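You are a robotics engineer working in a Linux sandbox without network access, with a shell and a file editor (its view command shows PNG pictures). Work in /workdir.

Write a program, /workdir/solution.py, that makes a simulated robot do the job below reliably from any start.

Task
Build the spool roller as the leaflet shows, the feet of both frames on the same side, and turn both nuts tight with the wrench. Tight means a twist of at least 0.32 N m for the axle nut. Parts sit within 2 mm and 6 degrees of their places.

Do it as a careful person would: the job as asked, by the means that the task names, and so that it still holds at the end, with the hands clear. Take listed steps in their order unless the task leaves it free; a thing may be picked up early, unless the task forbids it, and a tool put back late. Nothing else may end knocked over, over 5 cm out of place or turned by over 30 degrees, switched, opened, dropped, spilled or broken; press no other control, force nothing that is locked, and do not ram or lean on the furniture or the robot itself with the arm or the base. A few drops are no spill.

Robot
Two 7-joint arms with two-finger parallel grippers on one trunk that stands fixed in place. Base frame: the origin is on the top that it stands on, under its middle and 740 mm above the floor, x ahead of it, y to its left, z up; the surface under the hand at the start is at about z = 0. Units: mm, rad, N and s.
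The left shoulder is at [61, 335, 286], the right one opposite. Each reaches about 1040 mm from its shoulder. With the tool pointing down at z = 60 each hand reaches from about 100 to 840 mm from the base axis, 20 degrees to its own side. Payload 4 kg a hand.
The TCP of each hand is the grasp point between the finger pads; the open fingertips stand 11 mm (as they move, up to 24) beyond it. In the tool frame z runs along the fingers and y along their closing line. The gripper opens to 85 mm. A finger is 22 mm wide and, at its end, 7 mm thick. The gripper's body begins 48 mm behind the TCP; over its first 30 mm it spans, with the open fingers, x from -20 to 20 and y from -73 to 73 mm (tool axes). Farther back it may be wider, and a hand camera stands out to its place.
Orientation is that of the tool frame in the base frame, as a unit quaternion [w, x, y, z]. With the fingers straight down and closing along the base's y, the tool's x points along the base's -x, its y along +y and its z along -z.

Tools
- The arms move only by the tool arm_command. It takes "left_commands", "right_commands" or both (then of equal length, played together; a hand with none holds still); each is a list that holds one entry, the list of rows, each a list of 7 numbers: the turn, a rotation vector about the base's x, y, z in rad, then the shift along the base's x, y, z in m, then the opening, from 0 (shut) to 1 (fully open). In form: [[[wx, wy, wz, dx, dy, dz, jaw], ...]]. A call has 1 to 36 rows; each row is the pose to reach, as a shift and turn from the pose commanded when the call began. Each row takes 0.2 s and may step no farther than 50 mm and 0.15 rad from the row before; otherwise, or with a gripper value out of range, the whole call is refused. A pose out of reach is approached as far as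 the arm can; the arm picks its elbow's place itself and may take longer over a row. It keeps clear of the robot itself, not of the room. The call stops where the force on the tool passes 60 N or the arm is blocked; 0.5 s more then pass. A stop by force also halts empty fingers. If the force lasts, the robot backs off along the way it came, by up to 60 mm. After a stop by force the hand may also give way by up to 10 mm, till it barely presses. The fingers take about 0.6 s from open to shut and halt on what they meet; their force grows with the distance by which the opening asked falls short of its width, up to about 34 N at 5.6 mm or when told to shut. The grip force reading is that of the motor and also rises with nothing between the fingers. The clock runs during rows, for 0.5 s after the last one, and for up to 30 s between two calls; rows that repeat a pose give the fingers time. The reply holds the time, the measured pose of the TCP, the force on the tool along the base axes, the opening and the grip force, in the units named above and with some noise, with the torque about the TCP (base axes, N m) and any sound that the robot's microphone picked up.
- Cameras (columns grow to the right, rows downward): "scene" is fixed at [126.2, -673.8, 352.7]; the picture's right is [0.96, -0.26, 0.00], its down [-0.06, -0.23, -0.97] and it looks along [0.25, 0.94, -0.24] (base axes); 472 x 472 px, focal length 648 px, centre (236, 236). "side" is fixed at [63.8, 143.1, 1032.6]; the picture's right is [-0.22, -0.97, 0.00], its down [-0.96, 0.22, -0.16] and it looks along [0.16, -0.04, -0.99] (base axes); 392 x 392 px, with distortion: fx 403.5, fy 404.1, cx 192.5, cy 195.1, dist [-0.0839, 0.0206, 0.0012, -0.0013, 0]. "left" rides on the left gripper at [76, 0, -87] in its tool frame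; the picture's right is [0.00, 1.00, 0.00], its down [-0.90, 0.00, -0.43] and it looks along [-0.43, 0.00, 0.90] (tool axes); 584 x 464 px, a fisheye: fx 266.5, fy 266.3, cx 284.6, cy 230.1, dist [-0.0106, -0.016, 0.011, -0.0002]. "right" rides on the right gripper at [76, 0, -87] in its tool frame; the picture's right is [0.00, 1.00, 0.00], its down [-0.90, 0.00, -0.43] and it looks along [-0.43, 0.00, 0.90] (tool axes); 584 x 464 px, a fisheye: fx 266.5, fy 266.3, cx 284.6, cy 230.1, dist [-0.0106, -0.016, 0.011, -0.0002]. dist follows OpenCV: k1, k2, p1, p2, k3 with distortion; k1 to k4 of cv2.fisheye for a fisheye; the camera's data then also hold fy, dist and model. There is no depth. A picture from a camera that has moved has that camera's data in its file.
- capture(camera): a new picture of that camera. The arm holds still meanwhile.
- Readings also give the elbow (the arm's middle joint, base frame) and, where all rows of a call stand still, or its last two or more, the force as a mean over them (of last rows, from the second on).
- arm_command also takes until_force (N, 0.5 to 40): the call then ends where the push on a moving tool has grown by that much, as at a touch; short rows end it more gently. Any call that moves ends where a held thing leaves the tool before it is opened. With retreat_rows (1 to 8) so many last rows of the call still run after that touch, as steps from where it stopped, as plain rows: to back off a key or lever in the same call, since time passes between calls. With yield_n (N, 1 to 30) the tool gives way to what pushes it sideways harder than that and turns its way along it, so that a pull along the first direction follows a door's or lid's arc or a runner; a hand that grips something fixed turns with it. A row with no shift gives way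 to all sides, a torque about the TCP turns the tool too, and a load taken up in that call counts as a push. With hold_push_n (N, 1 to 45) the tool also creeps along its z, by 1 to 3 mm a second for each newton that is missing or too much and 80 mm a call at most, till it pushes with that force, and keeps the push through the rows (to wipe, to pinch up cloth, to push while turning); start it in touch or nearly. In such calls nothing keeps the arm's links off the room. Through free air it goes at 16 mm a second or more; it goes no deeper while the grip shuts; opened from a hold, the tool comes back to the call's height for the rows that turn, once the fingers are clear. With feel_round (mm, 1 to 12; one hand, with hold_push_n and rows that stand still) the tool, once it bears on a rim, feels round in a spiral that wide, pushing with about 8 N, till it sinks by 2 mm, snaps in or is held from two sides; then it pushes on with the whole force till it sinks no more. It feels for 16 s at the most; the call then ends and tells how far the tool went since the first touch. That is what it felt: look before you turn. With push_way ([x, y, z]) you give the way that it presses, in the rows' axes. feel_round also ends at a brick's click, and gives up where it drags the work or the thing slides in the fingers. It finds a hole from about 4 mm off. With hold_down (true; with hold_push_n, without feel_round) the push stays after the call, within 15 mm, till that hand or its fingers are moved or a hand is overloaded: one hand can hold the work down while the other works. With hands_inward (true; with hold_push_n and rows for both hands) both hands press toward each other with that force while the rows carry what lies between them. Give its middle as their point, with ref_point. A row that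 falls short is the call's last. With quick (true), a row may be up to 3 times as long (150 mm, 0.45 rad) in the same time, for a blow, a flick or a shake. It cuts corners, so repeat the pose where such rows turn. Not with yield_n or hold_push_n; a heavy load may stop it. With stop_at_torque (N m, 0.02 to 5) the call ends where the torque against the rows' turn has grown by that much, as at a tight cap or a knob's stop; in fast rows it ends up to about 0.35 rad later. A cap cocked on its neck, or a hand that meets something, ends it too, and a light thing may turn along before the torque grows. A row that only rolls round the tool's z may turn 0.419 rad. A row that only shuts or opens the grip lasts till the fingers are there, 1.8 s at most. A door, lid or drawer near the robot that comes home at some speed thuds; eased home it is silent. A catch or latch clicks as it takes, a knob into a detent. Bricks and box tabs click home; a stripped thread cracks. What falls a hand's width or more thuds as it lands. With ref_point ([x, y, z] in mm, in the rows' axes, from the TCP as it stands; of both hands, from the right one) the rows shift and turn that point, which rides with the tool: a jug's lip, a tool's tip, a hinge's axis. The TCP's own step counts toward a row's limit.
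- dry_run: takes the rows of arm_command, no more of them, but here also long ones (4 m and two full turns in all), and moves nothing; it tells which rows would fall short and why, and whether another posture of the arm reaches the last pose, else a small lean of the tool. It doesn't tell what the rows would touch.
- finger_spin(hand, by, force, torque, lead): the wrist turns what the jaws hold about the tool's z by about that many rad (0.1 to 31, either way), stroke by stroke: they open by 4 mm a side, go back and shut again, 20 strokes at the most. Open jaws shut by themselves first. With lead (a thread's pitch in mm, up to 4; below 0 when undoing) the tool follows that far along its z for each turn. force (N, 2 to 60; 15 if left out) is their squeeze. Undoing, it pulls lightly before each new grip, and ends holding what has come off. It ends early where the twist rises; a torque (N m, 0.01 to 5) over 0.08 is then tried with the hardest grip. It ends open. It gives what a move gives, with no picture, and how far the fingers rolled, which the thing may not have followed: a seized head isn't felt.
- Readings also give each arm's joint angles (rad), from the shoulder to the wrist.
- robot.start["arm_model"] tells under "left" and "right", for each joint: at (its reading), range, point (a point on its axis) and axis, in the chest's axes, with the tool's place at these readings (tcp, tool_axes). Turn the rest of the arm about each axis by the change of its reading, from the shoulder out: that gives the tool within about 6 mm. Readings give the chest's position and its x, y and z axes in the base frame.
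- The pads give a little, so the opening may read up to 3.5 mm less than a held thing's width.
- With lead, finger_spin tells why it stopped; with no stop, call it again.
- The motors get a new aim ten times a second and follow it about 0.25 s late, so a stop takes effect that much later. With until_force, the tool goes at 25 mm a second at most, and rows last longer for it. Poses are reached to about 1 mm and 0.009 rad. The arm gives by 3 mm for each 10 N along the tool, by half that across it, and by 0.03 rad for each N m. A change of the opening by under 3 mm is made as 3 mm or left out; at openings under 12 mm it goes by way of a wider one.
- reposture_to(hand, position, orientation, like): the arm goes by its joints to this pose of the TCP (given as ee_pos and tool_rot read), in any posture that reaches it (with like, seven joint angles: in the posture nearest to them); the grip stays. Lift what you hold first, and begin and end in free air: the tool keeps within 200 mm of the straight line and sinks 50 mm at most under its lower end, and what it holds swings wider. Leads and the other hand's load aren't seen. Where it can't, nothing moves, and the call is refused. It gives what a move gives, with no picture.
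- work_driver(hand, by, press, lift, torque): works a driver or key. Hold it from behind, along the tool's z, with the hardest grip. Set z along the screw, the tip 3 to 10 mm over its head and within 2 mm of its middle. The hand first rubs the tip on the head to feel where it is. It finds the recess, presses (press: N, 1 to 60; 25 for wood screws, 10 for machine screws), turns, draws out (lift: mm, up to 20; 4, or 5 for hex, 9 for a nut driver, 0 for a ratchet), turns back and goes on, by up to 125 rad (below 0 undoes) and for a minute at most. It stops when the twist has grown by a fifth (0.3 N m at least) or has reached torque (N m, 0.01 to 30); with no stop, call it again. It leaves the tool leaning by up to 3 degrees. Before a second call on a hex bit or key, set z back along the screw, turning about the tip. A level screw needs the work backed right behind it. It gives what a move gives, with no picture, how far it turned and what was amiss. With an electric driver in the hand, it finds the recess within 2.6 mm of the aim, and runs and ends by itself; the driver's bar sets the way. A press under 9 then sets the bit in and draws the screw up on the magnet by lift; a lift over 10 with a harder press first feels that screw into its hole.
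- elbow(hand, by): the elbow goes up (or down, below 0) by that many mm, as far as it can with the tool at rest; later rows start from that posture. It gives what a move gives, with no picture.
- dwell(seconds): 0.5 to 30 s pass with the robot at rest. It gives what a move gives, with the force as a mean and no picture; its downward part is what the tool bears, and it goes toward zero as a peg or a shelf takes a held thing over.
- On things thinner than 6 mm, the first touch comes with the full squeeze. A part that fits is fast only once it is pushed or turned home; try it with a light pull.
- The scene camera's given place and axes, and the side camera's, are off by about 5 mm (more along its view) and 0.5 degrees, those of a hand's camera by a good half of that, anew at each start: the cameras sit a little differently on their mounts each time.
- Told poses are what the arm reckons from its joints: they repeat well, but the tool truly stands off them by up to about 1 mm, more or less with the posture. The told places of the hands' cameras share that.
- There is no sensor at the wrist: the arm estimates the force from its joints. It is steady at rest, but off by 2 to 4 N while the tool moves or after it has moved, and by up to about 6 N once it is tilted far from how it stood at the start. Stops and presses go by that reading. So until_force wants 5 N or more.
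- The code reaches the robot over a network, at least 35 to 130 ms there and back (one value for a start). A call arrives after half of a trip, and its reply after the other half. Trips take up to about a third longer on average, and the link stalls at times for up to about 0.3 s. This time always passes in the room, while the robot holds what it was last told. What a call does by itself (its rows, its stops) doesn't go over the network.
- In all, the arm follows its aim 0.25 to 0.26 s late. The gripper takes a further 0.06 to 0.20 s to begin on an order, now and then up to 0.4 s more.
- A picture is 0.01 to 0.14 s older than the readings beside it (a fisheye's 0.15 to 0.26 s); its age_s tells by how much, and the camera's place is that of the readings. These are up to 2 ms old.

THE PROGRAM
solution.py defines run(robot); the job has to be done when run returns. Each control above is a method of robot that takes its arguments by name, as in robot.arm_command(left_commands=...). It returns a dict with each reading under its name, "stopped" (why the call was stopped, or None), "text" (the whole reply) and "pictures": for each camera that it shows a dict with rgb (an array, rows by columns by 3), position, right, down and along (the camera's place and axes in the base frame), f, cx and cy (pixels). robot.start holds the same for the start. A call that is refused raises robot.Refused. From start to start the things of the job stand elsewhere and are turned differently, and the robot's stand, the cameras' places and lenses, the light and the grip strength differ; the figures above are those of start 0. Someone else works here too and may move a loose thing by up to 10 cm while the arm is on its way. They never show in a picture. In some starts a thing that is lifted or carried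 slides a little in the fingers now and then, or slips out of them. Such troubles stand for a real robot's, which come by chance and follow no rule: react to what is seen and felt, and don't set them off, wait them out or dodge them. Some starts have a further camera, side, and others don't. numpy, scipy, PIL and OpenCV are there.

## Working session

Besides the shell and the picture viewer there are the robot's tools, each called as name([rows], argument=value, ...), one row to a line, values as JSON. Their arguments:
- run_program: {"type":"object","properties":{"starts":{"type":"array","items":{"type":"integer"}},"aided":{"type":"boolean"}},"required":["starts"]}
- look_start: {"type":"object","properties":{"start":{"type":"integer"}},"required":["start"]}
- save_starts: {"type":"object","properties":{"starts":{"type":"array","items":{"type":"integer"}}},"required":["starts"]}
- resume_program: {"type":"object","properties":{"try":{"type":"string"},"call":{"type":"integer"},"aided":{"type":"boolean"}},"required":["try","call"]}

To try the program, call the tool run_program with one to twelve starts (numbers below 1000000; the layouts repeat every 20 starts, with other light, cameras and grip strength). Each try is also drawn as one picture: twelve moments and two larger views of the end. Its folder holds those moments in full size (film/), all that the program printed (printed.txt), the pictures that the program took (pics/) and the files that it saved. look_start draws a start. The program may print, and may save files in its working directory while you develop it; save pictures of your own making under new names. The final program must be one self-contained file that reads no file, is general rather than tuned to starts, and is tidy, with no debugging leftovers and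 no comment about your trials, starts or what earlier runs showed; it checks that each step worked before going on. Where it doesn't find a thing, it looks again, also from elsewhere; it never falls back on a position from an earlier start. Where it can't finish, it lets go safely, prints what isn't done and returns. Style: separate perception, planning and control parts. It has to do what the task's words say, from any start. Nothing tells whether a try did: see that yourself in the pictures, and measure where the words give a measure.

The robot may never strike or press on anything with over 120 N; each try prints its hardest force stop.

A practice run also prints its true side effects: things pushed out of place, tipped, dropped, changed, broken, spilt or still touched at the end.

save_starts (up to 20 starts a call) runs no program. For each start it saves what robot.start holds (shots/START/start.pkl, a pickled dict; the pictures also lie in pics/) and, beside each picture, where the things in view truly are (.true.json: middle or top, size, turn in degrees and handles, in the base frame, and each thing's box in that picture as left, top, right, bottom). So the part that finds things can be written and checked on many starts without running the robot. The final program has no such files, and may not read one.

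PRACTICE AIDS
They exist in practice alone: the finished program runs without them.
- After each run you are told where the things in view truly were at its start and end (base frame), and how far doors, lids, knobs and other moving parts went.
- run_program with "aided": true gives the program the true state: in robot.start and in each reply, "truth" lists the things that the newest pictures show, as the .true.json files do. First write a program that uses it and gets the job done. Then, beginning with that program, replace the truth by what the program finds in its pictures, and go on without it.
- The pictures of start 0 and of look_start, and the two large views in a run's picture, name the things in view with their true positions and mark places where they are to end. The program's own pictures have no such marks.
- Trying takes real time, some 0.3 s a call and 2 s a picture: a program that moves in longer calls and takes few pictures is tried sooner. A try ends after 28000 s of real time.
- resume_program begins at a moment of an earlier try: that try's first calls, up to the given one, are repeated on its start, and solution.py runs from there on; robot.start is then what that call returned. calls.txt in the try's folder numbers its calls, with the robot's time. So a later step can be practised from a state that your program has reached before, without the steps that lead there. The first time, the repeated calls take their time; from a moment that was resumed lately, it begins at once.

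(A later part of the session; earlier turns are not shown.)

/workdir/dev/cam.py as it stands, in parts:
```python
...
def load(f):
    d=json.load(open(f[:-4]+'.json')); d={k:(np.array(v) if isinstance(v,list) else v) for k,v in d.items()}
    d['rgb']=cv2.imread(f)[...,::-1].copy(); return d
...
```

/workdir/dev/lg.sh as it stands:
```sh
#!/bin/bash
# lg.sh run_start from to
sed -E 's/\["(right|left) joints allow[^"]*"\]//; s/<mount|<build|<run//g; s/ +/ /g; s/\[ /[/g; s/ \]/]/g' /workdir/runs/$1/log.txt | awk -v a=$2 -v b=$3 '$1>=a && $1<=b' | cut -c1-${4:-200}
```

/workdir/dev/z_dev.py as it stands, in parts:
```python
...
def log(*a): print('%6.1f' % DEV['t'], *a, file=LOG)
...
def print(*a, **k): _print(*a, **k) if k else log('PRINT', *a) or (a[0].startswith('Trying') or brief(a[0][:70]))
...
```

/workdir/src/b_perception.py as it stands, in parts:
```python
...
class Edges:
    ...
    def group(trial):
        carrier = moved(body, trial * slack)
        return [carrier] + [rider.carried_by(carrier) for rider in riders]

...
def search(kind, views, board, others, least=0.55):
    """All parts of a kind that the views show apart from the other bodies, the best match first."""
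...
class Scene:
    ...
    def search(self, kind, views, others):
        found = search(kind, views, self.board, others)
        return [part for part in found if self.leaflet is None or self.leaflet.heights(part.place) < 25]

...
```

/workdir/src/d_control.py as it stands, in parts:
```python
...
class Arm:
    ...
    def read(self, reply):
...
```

```bash
cd /workdir && for s in 140 149; do T=$(grep -m1 "## |.span" runs/011_start$s/log.txt | awk '{print $1}'); dev/lg.sh 011_start$s $T $(python3 -c "print($T+8)") 230; done; ls runs/011_start140; python3 -c "
import pickle
L=pickle.load(open('runs/011_start140/looks.pkl','rb'))
print([t for t in L[-1]['truth'] if 'span' in t['name'] or 'nut' in t['name']])"
```

```text
 978.5 r take<fetch<tighten_both<attempt [237. -32.9 120.9] y-90.6 t0.0 r193 d [-0.3 -0.4 0.5] F [1. 2.2 1.7] T [-0.28 0.1 0.02] w 22.0 W3627
 978.5 look 70
 978.5 look_again spanner [237.81 -9.29 28.] up s0.72 truth-est [-0.22 0.28 0.] tilt 2 moved 0.8
 978.5 ## |rspan
 978.5 grasp Pose(place=array([237.64, -31.79, 48.4]), yaw=np.float64(-1.578595516516597), tilt=np.float64(0.0)) [22.5 0. 20.4] 0.4764861384548587
 980.1 r go<pick<take<fetch [238. -32.1 120.7] y-90.2 t-0.2 r194 d [0.4 -0.3 -0.2] F [1.1 1.8 0.9] T [-0.19 0.13 0.03] w 22.0 W3629
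 983.9 r touch<pick<take<fetch [238.1 -31.5 48.7] y-90.2 t-0.2 r187 d [0.5 0.3 0.3] F [0.1 1. 1.6] T [-0.08 0.05 0.02] w 22.0 W3633
 985.1 r nudge<grip<pick<take [238.1 -31.6 48.6] y-90.7 t-0.2 r187 d [0.5 0.2 0.2] F [0.2 1.5 1.5] T [-0.16 0.11 0.03] w 14.4 W3642
 986.2 r nudge<grip<release<pick [238.1 -31.6 48.5] y-90.2 t-0.2 r187 d [0.5 0.2 0.1] F [0.6 2.2 1.2] T [-0.25 0.09 0.] w 24.4 W3650
 986.2 ## [the fingers missed the spanner]
 986.2 PRINT Trying again: the fingers missed the spanner.
 982.1 l take<fetch<tighten_both<attempt [235.2 -232.5 120.5] y88.9 t0.0 r180 d [-0.2 0.1 0.1] F [-0.6 0.6 -0.3] T [-0.07 -0.09 0.1] w 22.0 W3653
 982.1 look 82
 982.1 look_again spanner [236.14 -209.98 28.] up s0.50 truth-est [1.42 0.97 0.] tilt 2 moved 0.4
 982.1 ## |lspan
 982.1 grasp Pose(place=array([235.98, -232.48, 48.4]), yaw=np.float64(1.5634708767745158), tilt=np.float64(0.0)) [-22.5 -0. 20.4] 2.5619626883179
 983.6 l go<pick<take<fetch [235.8 -232.5 120.5] y89.8 t-0.0 r181 d [-0.2 -0. 0.] F [-0.6 1.5 -0.9] T [-0.15 -0.15 0.1] w 22.0 W3655
 987.5 l touch<pick<take<fetch [236.4 -232.2 48.5] y89.8 t-0.0 r183 d [0.4 0.3 0.1] F [0.4 0.4 0.1] T [-0.01 0.14 0.23] w 22.0 W3659
 988.5 l nudge<grip<pick<take [236. -233.3 48.8] y89.8 t-0.0 r183 d [0. -0.8 0.4] F [0. 0.6 0.6] T [-0.05 0.2 0.24] w 14.4 W3666
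 989.5 l nudge<grip<release<pick [236.1 -232.8 48.7] y89.8 t-0.0 r183 d [0.1 -0.3 0.3] F [0.1 1. -0.2] T [-0.1 0.14 0.28] w 23.9 W3674
 989.5 ## [the fingers missed the spanner]
 989.5 PRINT Trying again: the fingers missed the spanner.
calls.txt
film
film.png
log.txt
looks.pkl
pics
printed.txt
solution.py
[{'name': 'axle nut', 'centre': [305.0, 160.0, 120.0], 'size': [13.0, 15.0, 6.0], 'yaw': 142.0, 'tilt': 0, 'foot_top_z': [117.0, 123.0]}, {'name': 'axle nut', 'centre': [305.0, 60.0, 122.0], 'size': [13.0, 15.0, 6.0], 'yaw': 90.0, 'tilt': 0, 'foot_top_z': [119.0, 126.0]}, {'name': 'spanner', 'centre': [238.0, -85.0, 28.0], 'size': [174.0, 30.0, 9.0], 'yaw': -90.0, 'tilt': 2, 'foot_top_z': [23.0, 33.0], 'handles': [[237.0, -86.0, 28.0]]}]
```

```bash
cd /workdir && grep -h "spin<stroke" runs/011_start14[0-3]/log.txt | sed -E 's/\["(right|left) joints allow[^"]*"\]//; s/ +/ /g; s/\[ /[/g; s/ \]/]/g; s/spin<stroke<[a-z_<]*//' | cut -c1-190 | head -60; grep -h "torque" runs/011_start140/calls.txt | head -3 | cut -c1-400
```

```text
 681.6 r  [306. 159.6 148.] y-231.4 t-0.3 r103 d [0.6 -0.5 0.6] F [0.9 0.5 2.7] T [0.04 0.21 0.] w 12.7 W1641
 703.8 r  [305.4 160. 141.8] y82.9 t-0.1 r62 d [-0.2 0.2 0.4] F [0.5 1.1 0.9] T [-0.15 0.11 0.1] w 12.7 W1756
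 715.6 r  [305.6 160. 141.8] y-238.6 t-0.0 r92 d [0. 0. 0.1] F [1.1 1.4 1.] T [-0.17 0.1 0.17] w 12.7 W1880
 727.6 r  [305. 159.8 142.] y-235.9 t-0.2 r97 d [-0.5 -0.2 0.2] F [0.5 -0.2 2.1] T [-0.16 0.18 0.06] w 12.7 W1984
 738.1 r  [305.4 159.7 142.4] y-235.4 t-0.1 r98 d [-0.1 -0. 0.5] F [-0.2 2.9 1.4] T [0.03 0.13 0.13] w 12.7 W2084
 748.7 r  [305.3 159.9 142.7] y-235.9 t-0.2 r97 d [-0.2 0.1 0.7] F [0.6 -0.2 3.2] T [-0.13 0.07 -0.05] w 12.7 W2188
 756.7 r  [305.6 159.8 142.4] y-72.3 t-0.1 r194 d [-0.1 -0.1 0.6] F [0.4 0.7 1.6] T [-0.12 0.13 0.01] w 12.7 stopped in row 2 (right hand): the torque grew by the amount asked; the commanded
 777.3 r  [305.7 159.9 141.7] y-206.8 t-0.2 r117 d [0.1 -0.3 0.1] F [0.5 0.9 -0.5] T [-0.1 0.1 0.11] w 12.7 stopped in row 12 (right hand): the torque grew by the amount asked; the commanded
 801.9 r  [305.5 160.1 142.3] y-266.9 t0.0 r70 d [-0.1 0.1 0.8] F [0.3 2.6 2.2] T [-0.33 0.01 0.07] w 13.3 W2540
 813.4 r  [305.5 160.3 142.4] y-238.2 t-0.0 r92 d [-0.1 0.2 0.5] F [1.2 -1.2 1.] T [0. 0.37 -0.03] w 12.7 W2632
 822.8 r  [305.4 160. 143.1] y-5.0 t0.3 r260 d [-0.3 -0.1 1.3] F [-0.1 0.4 2.4] T [0.01 0.01 -0.2] w 13.3 stopped in row 2 (right hand): the torque grew by the amount asked; the commanded po
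 865.6 r  [306.3 60.1 147.8] y-234.6 t-0.1 r114 d [0.3 0.4 0.5] F [-0.1 -0.3 1.7] T [-0.16 0.08 -0.02] w 12.7 W2842
 886.6 r  [305.2 60.3 142.2] y74.4 t0.2 r73 d [-0.4 0. 0.7] F [0.5 0.4 1.4] T [-0.14 0.05 0.03] w 12.7 W2971
 899.7 r  [305.2 60.4 142.1] y-227.4 t0.1 r107 d [0. 0.1 0.3] F [0.5 0.2 0.9] T [-0.1 0.04 0.14] w 12.7 W3092
 908.6 r  [305.3 59.7 142.8] y-89.1 t0.1 r181 d [-0.2 -0.5 0.8] F [1. 1.3 1.6] T [-0.3 -0.06 0.09] w 12.7 stopped in row 3 (right hand): the torque grew by the amount asked; the commanded po
 924.8 r  [305.5 59.2 142.1] y6.5 t0.3 r265 d [-0.2 -0.3 0.4] F [1.3 0.6 2.1] T [-0.12 0.13 0.06] w 12.7 stopped in row 2 (right hand): the torque grew by the amount asked; the commanded pos
 941.3 r  [305.8 59.8 141.7] y-231.8 t-0.2 r116 d [0.4 0.5 0.1] F [0.5 1.3 1.7] T [-0.18 0.2 0.12] w 12.7 W3339
 952.0 r  [305.5 59.8 141.9] y-239.6 t-0.2 r115 d [-0.1 0.4 0.1] F [0.8 1.9 0.2] T [-0.15 0.16 -0.01] w 12.7 W3446
 962.4 r  [305. 59.6 142.2] y-247.6 t-0.1 r101 d [-0.5 0.2 0.3] F [1.4 2.4 0.9] T [-0.11 0.23 -0.04] w 12.7 W3548
 971.1 r  [305.5 59.5 142.2] y-120.3 t-0.1 r171 d [0.2 0.2 0.4] F [-0.1 1.8 1.6] T [-0.03 -0.03 0.06] w 12.7 stopped in row 3 (right hand): the torque grew by the amount asked; the commanded
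 630.2 r  [256.2 60.2 148.6] y-29.8 t0.1 r243 d [0.5 -0.4 4.1] F [-1.6 -0.2 -0.7] T [-0.15 -0.13 0.06] w 12.9 stopped in row 4 (right hand): the torque grew by the amount asked; the commande
 644.1 r  [256.5 60. 142.6] y-237.2 t0.1 r103 d [-0.4 0.4 0.5] F [-1.4 1.7 0.4] T [-0.12 0.14 -0.05] w 12.9 W1466
 654.4 r  [256.5 60.1 142.9] y-229.8 t0.1 r109 d [-0.5 0.3 0.3] F [-2. -0.4 0.7] T [0.19 -0.03 -0.13] w 12.9 W1575
 663.6 r  [256.9 59.8 143.] y-133.7 t-0.0 r161 d [-0.1 0. 0.5] F [-1.6 1.2 -0.2] T [-0.27 -0.17 -0.04] w 12.9 stopped in row 5 (right hand): the torque grew by the amount asked; the commande
 683.5 r  [256. 60.1 142.3] y-181.7 t-0.0 r142 d [-0.1 -0.5 0.2] F [0. 0.4 -1.7] T [-0.07 0.08 0.1] w 14.3 stopped in row 11 (right hand): the torque grew by the amount asked; the commanded 
 704.7 r  [255.5 60. 142.3] y-81.2 t0.1 r229 d [-0.5 0.1 0.2] F [-1.5 0.8 -1.4] T [-0.17 -0.32 0.12] w 12.9 stopped in row 6 (right hand): the torque grew by the amount asked; the commanded 
 720.8 r  [255.6 59.5 143.8] y-9.8 t0.1 r292 d [0.2 -0.1 1.9] F [-1.1 0.8 0.] T [-0.08 -0.09 0.12] w 13.3 stopped in row 3 (right hand): the torque grew by the amount asked; the commanded po
 765.6 r  [255.2 59. 142.1] y-269.6 t-0.1 r74 d [0.5 -0.3 0.1] F [-0.2 0.7 1.9] T [-0.21 -0.12 0.15] w 14.3 W2113
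 775.5 r  [254.7 59.8 142.5] y-127.5 t-0.1 r169 d [-0.1 0.3 0.2] F [-0.4 0.3 0.] T [-0.03 -0.11 0.08] w 14.3 stopped in row 6 (right hand): the torque grew by the amount asked; the commanded
 792.5 r  [254.8 59.9 143.] y0.3 t0.2 r287 d [0. -0.1 1.] F [-1. 0.2 0.5] T [-0.06 -0.08 -0.07] w 15.0 stopped in row 3 (right hand): the torque grew by the amount asked; the commanded pose 
 871.5 l  [256.2 -41.3 148.3] y-13.4 t-0.1 r102 d [0.9 0. 0.4] F [0.1 1.8 1.8] T [0.06 -0.06 0.01] w 12.9 W2461
 610.9 l  [305.8 -40.5 149.1] y-112.4 t0.3 r288 d [1. -0.1 1.4] F [-1.9 -1.8 0.] T [0. -0.32 0.07] w 12.9 stopped in row 2 (left hand): the torque grew by the amount asked; the commanded pos
 620.2 l  [305.5 -39.5 143.1] y-96.8 t0.1 r302 d [-0.4 0.5 1.2] F [-1. 0.3 1.3] T [-0.41 -0.14 0.18] w 14.8 stopped in row 2 (left hand): the torque grew by the amount asked; the commanded p
 632.6 l  [305. -39.9 142.6] y-95.5 t0.2 r306 d [-0.7 0. 0.7] F [-1.5 -0.5 2.1] T [-0.08 -0.25 0.16] w 14.8 stopped in row 2 (left hand): the torque grew by the amount asked; the commanded p
 648.5 l  [304.9 -40.3 142.3] y38.3 t-0.0 r121 d [-0.5 -0.1 0.5] F [-1. -1.8 -0.3] T [-0.16 -0.25 0.06] w 14.8 stopped in row 12 (left hand): the torque grew by the amount asked; the command
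 674.5 l  [305.4 -39.9 142.9] y-102.7 t0.1 r307 d [-0.1 0.4 1.1] F [-0.9 -0.2 1.2] T [-0.23 -0.3 0.] w 14.8 stopped in row 2 (left hand): the torque grew by the amount asked; the commanded p
 687.7 l  [305.5 -39.6 142.9] y-126.9 t-0.1 r288 d [-0.1 -0.2 1.1] F [-0.2 -1.7 0.3] T [0.07 -0.05 0.08] w 14.8 stopped in row 2 (left hand): the torque grew by the amount asked; the command
 529.2 r  [255.9 109.5 148.9] y-93.0 t-0.1 r209 d [0.1 -0.2 1.] F [1.1 0.5 0.] T [0.08 0.44 0.26] w 13.1 stopped in row 7 (right hand): the torque grew by the amount asked; the commanded pos
 541.1 r  [256.1 109.7 143.5] y13.8 t-0.0 r300 d [-0.1 -0.2 1.7] F [-0.5 -0.2 1.2] T [-0.02 0.17 0.2] w 12.9 stopped in row 2 (right hand): the torque grew by the amount asked; the commanded
 579.2 r  [255. 109.6 142.1] y-259.0 t0.0 r78 d [-0.2 0.1 0.2] F [-0.3 1.1 1.1] T [0. 0.08 0.07] w 12.9 W1482
 590.3 r  [254.9 110.1 143.2] y-226.2 t-0.0 r104 d [-0.4 0.6 1.] F [-0.6 -0.9 2.4] T [0.16 0.26 0.09] w 12.9 W1606
 598.8 r  [254.7 109.3 143.2] y-145.8 t-0.3 r148 d [-0.6 -0.1 0.8] F [0.6 -0.9 0.9] T [0.04 0.11 0.15] w 12.9 stopped in row 6 (right hand): the torque grew by the amount asked; the commande
 618.9 r  [255.4 109.4 143.3] y-241.8 t-0.2 r93 d [0.3 -0.1 1.5] F [0.6 -1.1 3.2] T [0.29 -0.11 0.14] w 13.1 W1802
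 628.2 r  [256. 109.1 144.1] y-49.3 t0.2 r223 d [0.7 -0.5 2.] F [-0.7 0.6 0.6] T [-0.03 0.15 0.07] w 12.9 stopped in row 3 (right hand): the torque grew by the amount asked; the commanded po
 645.4 r  [255.7 110.1 142.1] y-234.9 t0.1 r103 d [0.2 0.7 0.1] F [0.1 0.5 1.3] T [0.31 0.2 0.16] w 12.9 W1999
 652.7 r  [254.7 109.5 142.7] y-65.0 t0.1 r196 d [-1. 0. 0.5] F [-1.1 -0.4 1.1] T [0.05 0.1 0.11] w 12.9 stopped in row 2 (right hand): the torque grew by the amount asked; the commanded pos
 669.8 r  [256.2 110.3 143.3] y-224.0 t-0.2 r114 d [0.7 0.5 1.2] F [-1. -0.1 2.9] T [-0.02 0.34 -0.02] w 14.7 W2168
 678.4 r  [255.9 109.7 143.3] y-135.2 t-0.0 r165 d [0.3 -0. 1.] F [-0.1 2.1 0.3] T [-0.15 0.1 -0.02] w 14.7 stopped in row 5 (right hand): the torque grew by the amount asked; the commanded 
 752.6 l  [255.1 9.6 148.1] y-24.4 t-0.2 r92 d [0.5 -0.4 0.3] F [0.6 2. 2.1] T [-0.11 -0.03 -0.15] w 12.9 W2448
 778.5 l  [254.5 9.8 142.1] y-39.7 t-0.1 r87 d [0.2 0.1 0.3] F [-0.4 1.8 2.9] T [-0.15 -0.14 -0.15] w 12.9 W2574
 788.0 l  [255. 9.7 142.6] y-265.4 t0.2 r159 d [0.5 0.1 0.3] F [-1.4 1.6 -0.3] T [-0.25 -0.2 -0.1] w 12.9 stopped in row 6 (left hand): the torque grew by the amount asked; the commanded pos
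 809.1 l  [255.2 9.7 142.1] y-17.4 t0.3 r101 d [0.2 0. 0.2] F [-0.9 0.7 -0.4] T [-0.1 -0.2 -0.03] w 12.9 W2821
 818.0 l  [256.4 9.5 142.2] y-8.9 t-0.0 r109 d [1.7 0. 0.1] F [-1.5 3. 0.7] T [-0.15 -0.33 -0.07] w 12.9 W2936
 827.0 l  [255.9 9.5 142.9] y-8.1 t0.1 r109 d [1. 0.2 0.5] F [-1.1 2.4 -1.1] T [0.17 -0.11 0.] w 12.9 W3039
 834.6 l  [254.9 10.1 143.1] y-215.3 t-0.1 r190 d [0.2 0.7 0.8] F [-2.2 2.3 -0.9] T [-0.16 -0.33 -0.19] w 12.9 stopped in row 2 (left hand): the torque grew by the amount asked; the commande
```

```bash
cd /workdir && ls runs | head -20; cat dev/x4.py | head -70; cat runs/00[5-7]_start14/printed.txt runs/007_start14/printed.txt 2>/dev/null | cut -c1-400 | tail -30
```

```text
002_start0
003_start0
004_start17
005_start17
006_start13
006_start17
007_start14
007_start17
007_start34
007_start37
008_start100
008_start101
008_start102
008_start103
008_start104
008_start105
008_start106
008_start107
008_start108
008_start109
def run(robot):
    R=H(robot,'right'); L=H(robot,'left')
    tr=robot.start['truth']
    L.move([400,450,330]); 
    af=things(tr,'axle frame')[0]['centre']; bx,by=af[0]+9,af[1]
    AX=[np.array([bx,by-50.]),np.array([bx,by+50.])]
    sp=sorted([t['centre'] for t in things(tr,'axle spacer')],key=lambda c:c[1]); ro=sorted([t['centre'] for t in things(tr,'flanged roller')],key=lambda c:c[1])
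    be=[[bx-15,by+y] for y in(118,168,218,268)]
    top=[190]; psi=[0]
    def go(p,yaw,tilt=0,**k):
        while abs(yaw-psi[0])>2.2:
            psi[0]+=np.sign(yaw-psi[0])*2; R.move(R.cp,Rz(psi[0])@DOWN,settle=0)
        psi[0]=yaw; R.move(p,Rz(yaw)@Ry(tilt)@DOWN,**k)
    for yaw in (0,-np.pi/2,-np.pi,-1.4*np.pi):
        go([bx,by,175],yaw,settle=2,tag='cal'); R.cap()
    Y=-np.pi
    def pick(x,y,ztip,w,yaw=Y):
        go([x,y,top[0]],yaw,jaw=(w+14)/85,settle=0)
        R.move([x,y,ztip+tip(w)],step=30,settle=2); R.grip(0,'grip'); R.rel([0,0,25],step=12,settle=0);R.move([x,y,top[0]+(50 if w==36 else 0)],settle=0)
    def over(a,below,yaw=Y):
        go([*a,R.cp[2]],yaw,settle=0); R.move([*a,126+below+4],step=25,settle=2,tag='over')
    def leave(w,a):
        R.grip(w+12); R.move([*R.cp[:2],top[0]],settle=1); R.cap(); print([(t['name'],t['centre'],t['tilt']) for t in R.truth if 'tilt' in t and np.hypot(*(np.array(t['centre'][:2])-a))<15])
    def press(xy,z,fmax=45):
        f0=0
        for i in range(14):
            left=R.p[2]-z
            step=8 if i==0 else (min(30,left-2) if left>5 else 3)
            R.move([*(R.cp[:2]+0.8*(xy-R.p[:2])),R.cp[2]-step],step=6,settle=1,tag=' press')
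            if R.f[2]>fmax or (left<2 and R.f[2]>f0+7): break
            if left>2: f0=R.f[2]
        R.move([*xy,R.p[2]+3],settle=0)
    def spacer(c,a,z):
        pick(c[0],c[1],c[2]-2.5,13); over(a,tip(13)+1.5)
        r=R.rel([0,0,-12],step=4,until_force=6,tag='ins')
        if r['stopped']: R.move(settle=3,hold_push_n=10,feel_round=3,tag='feel')
        R.move([*R.cp[:2],z],step=15); leave(13,a)
    def bearing(c,a):
        pick(*c,19,22); over(a,tip(22)); R.rel([0,0,-8],step=4,tag='b1'); R.rel([0,0,-8],step=4,tag='b2'); R.cap(); R.move([*R.cp[:2],R.p[2]],settle=0); R.grip(30); R.move([*a,126+tip(10)+10],settle=1); R.cap()
        print([(t['name'],t['centre'],t['tilt']) for t in R.truth if 'tilt' in t and np.hypot(*(np.array(t['centre'][:2])-a))<15])
    for i in(0,1): spacer(sp[i],AX[i],84)
    for i in(0,1):
        bearing(be[i],AX[i]); th=np.radians(34); yaw=np.radians(-165); T=Rz(yaw)@Ry(th)@DOWN
        off=-T@np.array([-11,0,tip(10.5)]); xy=AX[i]+off[:2]
        go([*xy,135+off[2]],yaw,th,jaw=10.8/85,settle=2,tag='tilt'); R.cap(); R.move([*xy,126+off[2]],settle=0)
        press(xy,37+off[2]); R.cap(); R.grip(20); R.move([*xy,top[0]],settle=0); leave(22,AX[i])
    for i in(0,1):
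        pick(ro[i][0],ro[i][1],60,36,-2.8); over(AX[i],tip(36)+46); R.move([*AX[i],112],step=15,tag='in'); R.rel([0,0,-14],step=4,until_force=8,tag='seat'); leave(36,AX[i])
    for i in(0,1):
        bearing(be[2+i],AX[i]); R.grip(10.8); R.move([*AX[i],126+tip(10.5)],settle=0); press(AX[i],100+tip(10.5)); leave(10,AX[i])
    for i in(0,1): spacer(sp[2+i],AX[i],128)
    pick(bx+66+9-5,by-200,24,18,-np.pi/2); over([bx-5,by],tip(18),-np.pi/2); R.cap()
    r=R.rel([0,0,-12],step=4,until_force=6,tag='ins')
    if r['stopped']: R.move(settle=3,hold_push_n=10,feel_round=3,tag='feel')
    R.move([*R.cp[:2],130],step=4,until_force=8,tag='slide'); leave(18,np.array([bx-9,by]))
    for i in (0,1):
        pick(bx,by-150-55*i,23,13); over(AX[i],tip(13)+1); R.cap()
        r=R.rel([0,0,-10],step=2,until_force=6,tag='ins'); R.cap()
        for k in range(4):
            r=robot.finger_spin(hand='right',by=25,lead=1.25); R.take(r); R.sync(); R.jaw=R.w/85; R.show('spin'); R.cap(); print([t for t in R.truth if t['name']=='axle nut' and t['centre'][2]>50])
            if R.p[2]<141.8 or r['stopped']: break
        leave(13,AX[i])
[('flanged roller', [305.0, -139.0, 65.0], 2), ('axle spacer', [305.0, -140.0, 97.0], 7), ('axle spacer', [305.0, -140.0, 26.0], 1), ('skate bearing', [305.0, -140.0, 33.0], 2)]
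grip r t 226.9 [410.4 208.2  39.8] F [-0.3  0.7  1.9] T [-0.19, -0.1, -0.09] w 0.0 29.5 j7 -1.482  ['stops so far: 2, the hardest at 72 N']
over r t 232.8 [305.2 -40.2 155.9] F [-0.5  1.   0.2] T [-0.15, -0.02, 0.07] w 0.0 30.0 j7 -1.705  ['stops so far: 2, the hardest at 72 N']
ins r t 234.1 [304.9 -39.8 149.7] F [-1.6 -0.3  1.7] T [0.05, -0.07, 0.0] w 0.0 29.4 j7 -1.721 stopped in row 4 (right hand): the force on the tool changed by as much as was asked; the commanded pose now lies on the row's line, as far along as the tool got ['stops so far: 2, the hardest at 72 N', "stopped in row 4 (right hand): the force on the tool changed by as much as was asked; the commanded p
feel r t 251.3 [307.  -36.8 150.7] F [-2.7 -3.   8.7] T [-0.05, -0.13, 0.0] w 0.0 30.1 j7 -1.707  ['the right tool went since the first touch: [1.7, 2.8, 0.8]', 'stops so far: 2, the hardest at 72 N']
[('axle spacer', [305.0, -40.0, 26.0], 0), ('skate bearing', [305.0, -40.0, 122.0], 2), ('skate bearing', [305.0, -40.0, 33.0], 0), ('flanged roller', [305.0, -40.0, 65.0], 0)]
grip r t 260.6 [ 374.4 -290.1   48.7] F [0.2 0.6 1.6] T [-0.08, -0.07, 0.03] w 17.9 36.5 j7 0.017  ['stops so far: 3, the hardest at 72 N']
over r t 266.1 [299.6 -90.2 154.3] F [-1.6 -0.2  1.3] T [0.02, -0.22, 0.05] w 17.9 36.5 j7 -0.353  ['stops so far: 3, the hardest at 72 N']
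ins r t 267.4 [299.9 -90.1 149.7] F [-0.9 -0.6  0.7] T [0.0, -0.02, 0.02] w 17.9 36.5 j7 -0.367 stopped in row 3 (right hand): the force on the tool changed by as much as was asked; the commanded pose now lies on the row's line, as far along as the tool got ['stops so far: 3, the hardest at 72 N', "stopped in row 3 (right hand): the force on the tool changed by as much as was asked; the commanded 
feel r t 284.5 [300.  -91.  142.7] F [-1.3 -2.2  7.4] T [0.3, 0.04, -0.23] w 17.9 37.1 j7 -0.335  ['the right tool went since the first touch: [-0.1, -1.2, -7.0]', 'stops so far: 3, the hardest at 72 N']
slide r t 285.6 [300.  -91.4 141.9] F [-1.  -0.4  1.2] T [-0.1, 0.12, 0.0] w 17.9 36.6 j7 -0.333 stopped in row 3 (right hand): the force on the tool changed by as much as was asked; the commanded pose now lies on the row's line, as far along as the tool got ['stops so far: 3, the hardest at 72 N', "stopped in row 3 (right hand): the force on the tool changed by as much as was asked; the commanded
[('side frame', [296.0, -90.0, 122.0], 8), ('axle frame', [296.0, -90.0, 70.0], 0), ('roller kit board', [305.0, -90.0, 13.0], 0)]
grip r t 293.8 [ 304.4 -239.2   47.9] F [-2.2 -0.8  0.8] T [0.02, -0.27, 0.1] w 13.3 37.0 j7 -1.651  ['stops so far: 3, the hardest at 72 N']
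over r t 298.8 [ 304.9 -139.2  155.9] F [-2.6 -0.1  0.8] T [-0.01, -0.29, 0.13] w 12.7 36.6 j7 -1.464  ['stops so far: 3, the hardest at 72 N']
ins r t 300.4 [ 305.1 -139.5  150.2] F [-2.6 -0.2  1.9] T [0.06, -0.21, 0.05] w 12.7 37.3 j7 -1.47 stopped in row 5 (right hand): the force on the tool changed by as much as was asked; the commanded pose now lies on the row's line, as far along as the tool got ['stops so far: 3, the hardest at 72 N', "stopped in row 5 (right hand): the force on the tool changed by as much as was asked; the command
spin r t 371.3 [ 305.6 -139.1  146.8] F [-1.7  0.   0.6] T [-0.06, -0.16, 0.0] w 20.0 0.1 j7 -2.489  ['stops so far: 3, the hardest at 72 N', 'fingers rolled: 17.628', 'strokes: 7']
[{'name': 'axle nut', 'centre': [304.0, -139.0, 124.0], 'size': [13.0, 15.0, 6.0], 'yaw': -20.0, 'tilt': 0, 'foot_top_z': [121.0, 127.0]}]
spin r t 434.2 [ 304.1 -139.8  145. ] F [-1.7  0.9  0.9] T [-0.17, -0.18, 0.01] w 20.0 0.1 j7 -3.061  ['stops so far: 3, the hardest at 72 N', 'fingers rolled: 14.137', 'strokes: 6']
[{'name': 'axle nut', 'centre': [304.0, -140.0, 121.0], 'size': [13.0, 15.0, 6.0], 'yaw': -111.0, 'tilt': 0, 'foot_top_z': [118.0, 124.0]}]
spin r t 506.4 [ 304.2 -139.8  143.8] F [-1.8 -0.4  0.6] T [0.03, -0.17, 0.02] w 20.3 0.0 j7 -3.058  ['stops so far: 3, the hardest at 72 N', 'fingers rolled: 15.708', 'strokes: 6']
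[{'name': 'axle nut', 'centre': [304.0, -139.0, 118.0], 'size': [13.0, 15.0, 6.0], 'yaw': 69.0, 'tilt': 0, 'foot_top_z': [115.0, 121.0]}]
spin r t 580.1 [ 303.9 -139.7  144.1] F [1.3 0.3 1.9] T [0.05, -0.03, 0.04] w 7.5 37.0 j7 -0.82 the grip shut on nothing ['stops so far: 3, the hardest at 72 N', 'fingers rolled: 9.634', 'strokes: 5', 'stopped: the grip shut on nothing']
[{'name': 'axle nut', 'centre': [304.0, -139.0, 116.0], 'size': [13.0, 15.0, 6.0], 'yaw': -48.0, 'tilt': 0, 'foot_top_z': [113.0, 120.0]}]
[('flanged roller', [304.0, -139.0, 65.0], 1), ('axle spacer', [304.0, -139.0, 95.0], 1), ('axle spacer', [305.0, -140.0, 26.0], 0), ('skate bearing', [304.0, -139.0, 33.0], 1), ('axle nut', [304.0, -139.0, 116.0], 0)]
grip r t 587.2 [ 305.  -295.5   46.9] F [-2.  -0.6 -0.4] T [0.09, -0.23, -0.06] w 12.7 37.0 j7 0.756  ['stops so far: 3, the hardest at 72 N']
over r t 593.7 [306.3 -41.7 159.1] F [-1.3 -3.  11.6] T [0.24, 0.01, 0.03] w 12.7 37.1 j7 -0.433  ['stops so far: 3, the hardest at 72 N']
ins r t 594.9 [305.9 -40.6 159.4] F [-0.4 -0.3  3.2] T [0.05, 0.03, 0.01] w 12.7 36.8 j7 -0.443 stopped in row 3 (right hand): the force on the tool changed by as much as was asked; the commanded pose now lies on the row's line, as far along as the tool got ['stops so far: 3, the hardest at 72 N', "stopped in row 3 (right hand): the force on the tool changed by as much as was asked; the commanded 
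spin r t 616.8 [305.2 -38.5 159.1] F [-2.  -0.5  1.4] T [0.1, -0.21, 0.09] w 0.0 29.7 j7 -0.513 the grip shut on nothing ['heard: thud', 'stops so far: 3, the hardest at 72 N', 'fingers rolled: 3.142', 'strokes: 2', 'stopped: the grip shut on nothing']
[{'name': 'axle nut', 'centre': [303.0, -147.0, 116.0], 'size': [13.0, 15.0, 6.0], 'yaw': -47.0, 'tilt': 0, 'foot_top_z': [113.0, 120.0]}]
[('axle spacer', [303.0, -46.0, 26.0], 0), ('skate bearing', [303.0, -46.0, 121.0], 9), ('skate bearing', [303.0, -46.0, 33.0], 0), ('flanged roller', [303.0, -46.0, 65.0], 0)]
```

```bash
cd /workdir && for s in 17 34 37; do echo == $s; grep -A1 "^spin" runs/007_start$s/printed.txt | grep -v "^--" | sed "s/'stops so far[^']*', //; s/'name': 'axle nut', //; s/'size[^]]*], //" | cut -c1-330; done; grep -h "joints allow" runs/011_start140/log.txt | sed -n '300p' | cut -c1-700
```

```text
== 17
spin r t 374.9 [305.1 -40.1 147.1] F [ 0.6 -0.8  2.3] T [0.04, 0.01, 0.15] w 21.2 0.1 j7 -3.06  ['fingers rolled: 15.533', 'strokes: 6']
[{'centre': [304.0, -40.0, 124.0], 'yaw': 100.0, 'tilt': 0, 'foot_top_z': [121.0, 128.0]}]
spin r t 434.1 [304.3 -39.9 144.3] F [0.3 0.1 1.4] T [-0.09, -0.12, 0.11] w 21.2 0.1 j7 -3.058  ['fingers rolled: 12.741', 'strokes: 5']
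[{'centre': [304.0, -40.0, 122.0], 'yaw': 90.0, 'tilt': 0, 'foot_top_z': [119.0, 125.0]}]
spin r t 493.7 [303.9 -40.5 142.8] F [-0.7  0.2  0.6] T [0.06, -0.11, 0.08] w 20.9 0.1 j7 -1.759 it turns too hard, or the strokes slip, at about 0.35 N m ['fingers rolled: 9.442', 'strokes: 6', 'stopped: it turns too hard, or the strokes slip, at about 0.35 N m']
[{'centre': [305.0, -40.0, 120.0], 'yaw': -74.0, 'tilt': 0, 'foot_top_z': [117.0, 123.0]}]
spin r t 529.2 [303.9  61.2 150.1] F [-0.2  1.2  2.1] T [-0.27, -0.11, 0.25] w 0.0 26.1 j7 -0.335 the grip shut on nothing ['fingers rolled: 2.618', 'strokes: 2', 'stopped: the grip shut on nothing']
[{'centre': [304.0, -40.0, 120.0], 'yaw': -75.0, 'tilt': 0, 'foot_top_z': [117.0, 123.0]}, {'name': 'axle nut', 'centre': [288.0, 50.0, 127.0], 'size': [13.0, 15.0, 6.0], 'yaw': 124.0, 'tilt': 5, 'foot_top_z': [123.0, 131.0]}]
== 34
spin r t 304.9 [ 304.2 -140.   141.2] F [ 1.2 -1.4  0.5] T [0.15, 0.3, -0.1] w 0.0 26.6 j7 -0.654 the grip shut on nothing ['heard: thud', 'fingers rolled: 3.491', 'strokes: 2', 'stopped: the grip shut on nothing']
[]
spin r t 342.3 [304.8 -39.8 141.7] F [ 0.9 -1.1 -0.6] T [0.16, 0.21, 0.1] w 0.0 26.4 j7 -0.517 the grip shut on nothing ['fingers rolled: 3.142', 'strokes: 2', 'stopped: the grip shut on nothing']
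[]
== 37
spin r t 366.3 [300.2 -40.4 147.4] F [ 1.1 -0.8 -0.5] T [0.26, 0.07, 0.13] w 20.0 0.1 j7 -3.054  ['fingers rolled: 15.708', 'strokes: 6']
[{'centre': [300.0, -40.0, 124.0], 'yaw': 91.0, 'tilt': 0, 'foot_top_z': [121.0, 128.0]}]
spin r t 438.4 [300.9 -40.8 143.4] F [ 1.5 -1.4 -1. ] T [0.21, 0.31, 0.26] w 20.0 0.0 j7 -3.058  ['fingers rolled: 15.708', 'strokes: 6']
[{'centre': [300.0, -40.0, 121.0], 'yaw': -90.0, 'tilt': 0, 'foot_top_z': [118.0, 124.0]}]
spin r t 492.7 [301.2 -40.4 142.2] F [ 0.1 -0.7 -0.2] T [0.1, -0.02, 0.03] w 20.5 0.0 j7 -0.684 it turns too hard, or the strokes slip, at about 0.48 N m ['fingers rolled: 5.847', 'strokes: 6', 'stopped: it turns too hard, or the strokes slip, at about 0.48 N m']
[{'centre': [301.0, -40.0, 120.0], 'yaw': -80.0, 'tilt': 0, 'foot_top_z': [117.0, 123.0]}]
spin r t 566.6 [305.1  58.8 151.4] F [-0.2 -2.1 -0.6] T [0.31, -0.03, 0.15] w 0.0 35.8 j7 -0.433 the grip shut on nothing ['fingers rolled: 12.043', 'strokes: 5', 'stopped: the grip shut on nothing']
[{'centre': [301.0, -40.0, 120.0], 'yaw': -80.0, 'tilt': 0, 'foot_top_z': [117.0, 123.0]}, {'name': 'axle nut', 'centre': [307.0, 52.0, 124.0], 'size': [13.0, 15.0, 6.0], 'yaw': -53.0, 'tilt': 5, 'foot_top_z': [120.0, 128.0]}]
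 745.9 r nudge<stroke<run_down<send_home [305.3 159.7 143.2] y-55.9 t-0.3 r205 d [-0.2 -0.1  1.2] F [-0.1  1.1  2.7] T [-0.18  0.03  0.02] w 12.7  ["right joints allow a turn about the tool's z of: [4.712, -2.793]"] W2147
```

View /workdir/runs/011_start140/film.png

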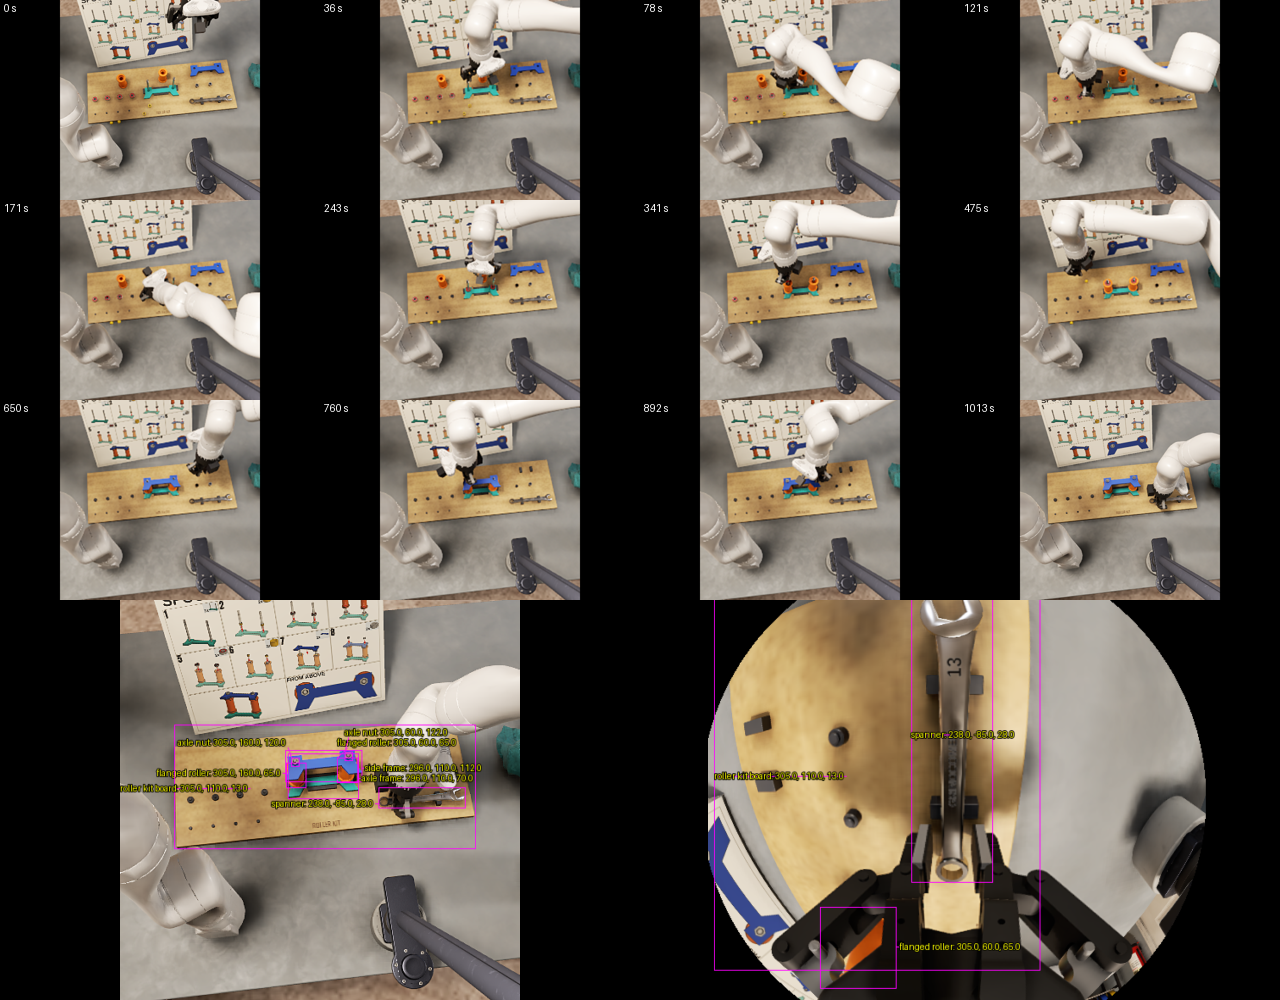

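```bash
cd /workdir && cat > dev/t10.py <<'EOF'
import re,sys,glob,pickle,numpy as np
for d in sorted(glob.glob('/workdir/runs/%s_start*'%sys.argv[1])):
    L=open(d+'/log.txt').read().split('\n'); looks=pickle.load(open(d+'/looks.pkl','rb'))
    for i,l in enumerate(L):
        if 'in_hand' in l and ' nut ' in l:
            out=[d[-3:],l.split()[0],re.sub(r' +',' ',l[l.index('in_hand')+8:]).replace(' up ',' ')[:105]]; n=0
            for m in L[i+1:i+90]:
                if 'touch<feel' in m: n+=1; z=re.search(r'\[ *(\S+) +(\S+) +(\S+) *\]',m).group(3); out.append('T'+z) if n<4 else 0
                if 'spin<stroke<thread' in m: out.append('S'+re.search(r'\[ *(\S+) +(\S+) +(\S+) *\]',m).group(3)+(' stop' if 'stopped' in m else ''))
                if ' look ' in m:
                    k=int(m.split()[-1]); out.append(str([(t['centre'],t['tilt']) for t in looks[k]['truth'] if 'nut' in t['name'] and t['centre'][2]>40])); out.append('k%d'%k); break
            print(*out)
EOF
python3 dev/t10.py 011 | sed 's/\.0\b//g'
```

```text
140 672.4 [-0.13 0. 21.35] -> [-0.13 0. 21.35] nut [306.2 160.56 143.55] s0.76 truth-est [ 0.8 0.44 -0.55] tilt 0 T148.6 S148. [([306, 160, 127], 0)] k55
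140 857.5 [ 0.02 0. 21.45] -> [ 0.02 0. 21.45] nut [306.6 59.76 142.85] s0.85 truth-est [0.4 0.24 0.15] tilt 1 T148.5 S147.8 [([305, 160, 120], 0), ([305, 60, 127], 0)] k64
141 624.6 [ 0.18 0. 21.45] -> [ 0.18 0. 21.45] nut [255.42 60.32 143.35] s0.85 truth-est [-0.42 -0.32 -0.35] tilt 1 T148.8 S148.6 stop [([255, 60, 127], 0)] k55
141 862.9 [ 0.02 0. 22.15] -> [ 0.02 0. 22.15] nut [256.03 -41.01 143.45] s0.55 truth-est [-0.03 1.01 0.55] tilt 0 T149.1 S148.3 [([255, 60, 123], 0), ([255, -40, 127], 0)] k80
142 605.8 [ 0.19 0. 21.35] -> [ 0.19 0. 21.35] nut [305.56 -41.61 143.05] s0.65 truth-est [ 0.44 -0.39 -0.05] tilt  T149. S149.1 stop [([306, -40, 127], 0)] k57
143 522.7 [ 0.26 0. 21.75] -> [ 0.26 0. 21.75] nut [255.56 110.07 143.35] s0.72 truth-est [ 0.44 0.93 -0.35] tilt 1 T149.1 S148.9 stop [([255, 110, 127], 0)] k49
143 744.1 [ 0.2 0. 21.65] -> [ 0.2 0. 21.65] nut [254.47 10.74 143.45] s0.77 truth-est [0.53 0.26 0.55] tilt 0 T149.1 S148.1 [([255, 110, 122], 0), ([255, 10, 126], 0)] k71
144 933 [-0.01 0. 21.75] -> [-0.01 0. 21.75] nut [305.6 -40.21 142.85] s0.71 truth-est [-0.6 0.21 1.15] tilt 0 T148.6 S148.4 stop [([305, -40, 127], 0)] k81
145 549.1 [-0.14 0. 21.35] -> [-0.14 0. 21.35] nut [304.96 61.39 143.15] s0.95 truth-est [ 0.04 -0.39 -0.15] tilt 0 T148.8 S148.8 stop [([305, 60, 127], 0)] k50
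145 597.3 [ 0.71 0. 21.55] -> [ 0.71 0. 21.55] nut [304.88 60.59 143.05] s0.58 truth-est [ 0.12 -0.59 -0.05] tilt 1 T155.2 T155.2 T155.1 [([305, 60, 127], 0)] k55
145 815.8 [-0.23 0. 22.15] -> [-0.23 0. 22.15] nut [305.35 -39.51 142.75] s0.95 truth-est [ 0.65 -0.49 0.25] tilt 0 T149.8 S149.7 stop [([304, 60, 125], 0), ([306, -40, 127], 0)] k68
146 570 [ 0.43 0. 21.85] -> [ 0.43 0. 21.85] nut [255.93 -40.94 143.65] s0.90 truth-est [ 0.07 -0.06 -0.65] tilt  T149.1 S148.7 [([256, -40, 126], 0)] k57
146 722.1 [-0.04 0. 21.65] -> [-0.04 0. 21.65] nut [ 254.34 -139.73 143.55] s0.74 truth-est [-0.34 -0.27 -0.55] til T149.1 S147.9 [([255, -40, 122], 0), ([255, -140, 126], 0)] k67
147 575.7 [-0.34 0. 21.25] -> [-0.34 0. 21.25] nut [255.47 110.81 143.05] s0.95 truth-est [ 0.53 0.19 -0.05] tilt 1 T148.6 S148.6 stop [([255, 110, 127], 0)] k52
148 524.4 [-0.13 0. 21.45] -> [-0.13 0. 21.45] nut [254.67 110.34 143.15] s0.91 truth-est [ 0.33 -0.34 -0.15] tilt  T149.4 S147.9 [([255, 110, 126], 0)] k48
149 628.6 [-0.11 0. 21.35] -> [-0.11 0. 21.35] nut [303.66 -41.79 143.15] s0.62 truth-est [ 1.34 0.79 -0.15] tilt 1 T149. S148.2 [([305, -40, 126], 0)] k63
149 670.3 [ 0.31 0. 21.35] -> [ 0.31 0. 23.69] nut [303.52 -40.84 140.41] s0.63 truth-est [ 0.48 -0.16 2.59] tilt 0 T154.3 T154.3 T154.3 [([305, -40, 126], 0)] k68
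149 857.8 [-0.11 0. 21.65] -> [-0.11 0. 21.65] nut [ 303.17 -141. 142.75] s0.71 truth-est [ 0.83 1. -0.75] tilt 0 T150.3 T151.5 T149.4 S148.9 [([305, -40, 122], 0), ([305, -140, 126], 0)] k76
151 583.3 [ 0.25 0. 20.45] -> [ 0.25 0. 20.45] nut [490.08 -46.33 143.45] s0.59 truth-est [-0.08 0.33 -1.45] tilt 0 T148.8 T148.8 T148.6 S147.9 [([490, -45, 127], 0)] k52
151 673.5 [ 0.01 0. 22.35] -> [ 0.01 0. 25.16] nut [489.25 -46.09 140.54] s0.82 truth-est [-0.25 0.09 3.46] tilt 0 T155.2 T155. T155. [([490, -45, 127], 0)] k60
151 794.5 [-0.1 0. 22.25] -> [-0.1 0. 24.27] nut [489.55 -45.05 141.03] s0.65 truth-est [0.45 0.05 1.97] tilt 0 T154.8 T154.9 T154.9 [([490, -45, 127], 0)] k66
151 916.6 [-0.16 0. 22.65] -> [-0.16 0. 24.51] nut [489.85 -45.71 141.69] s0.63 truth-est [0.15 0.71 2.31] tilt 0 T155.4 T155.4 T155.5 [([490, -45, 127], 0)] k72
```

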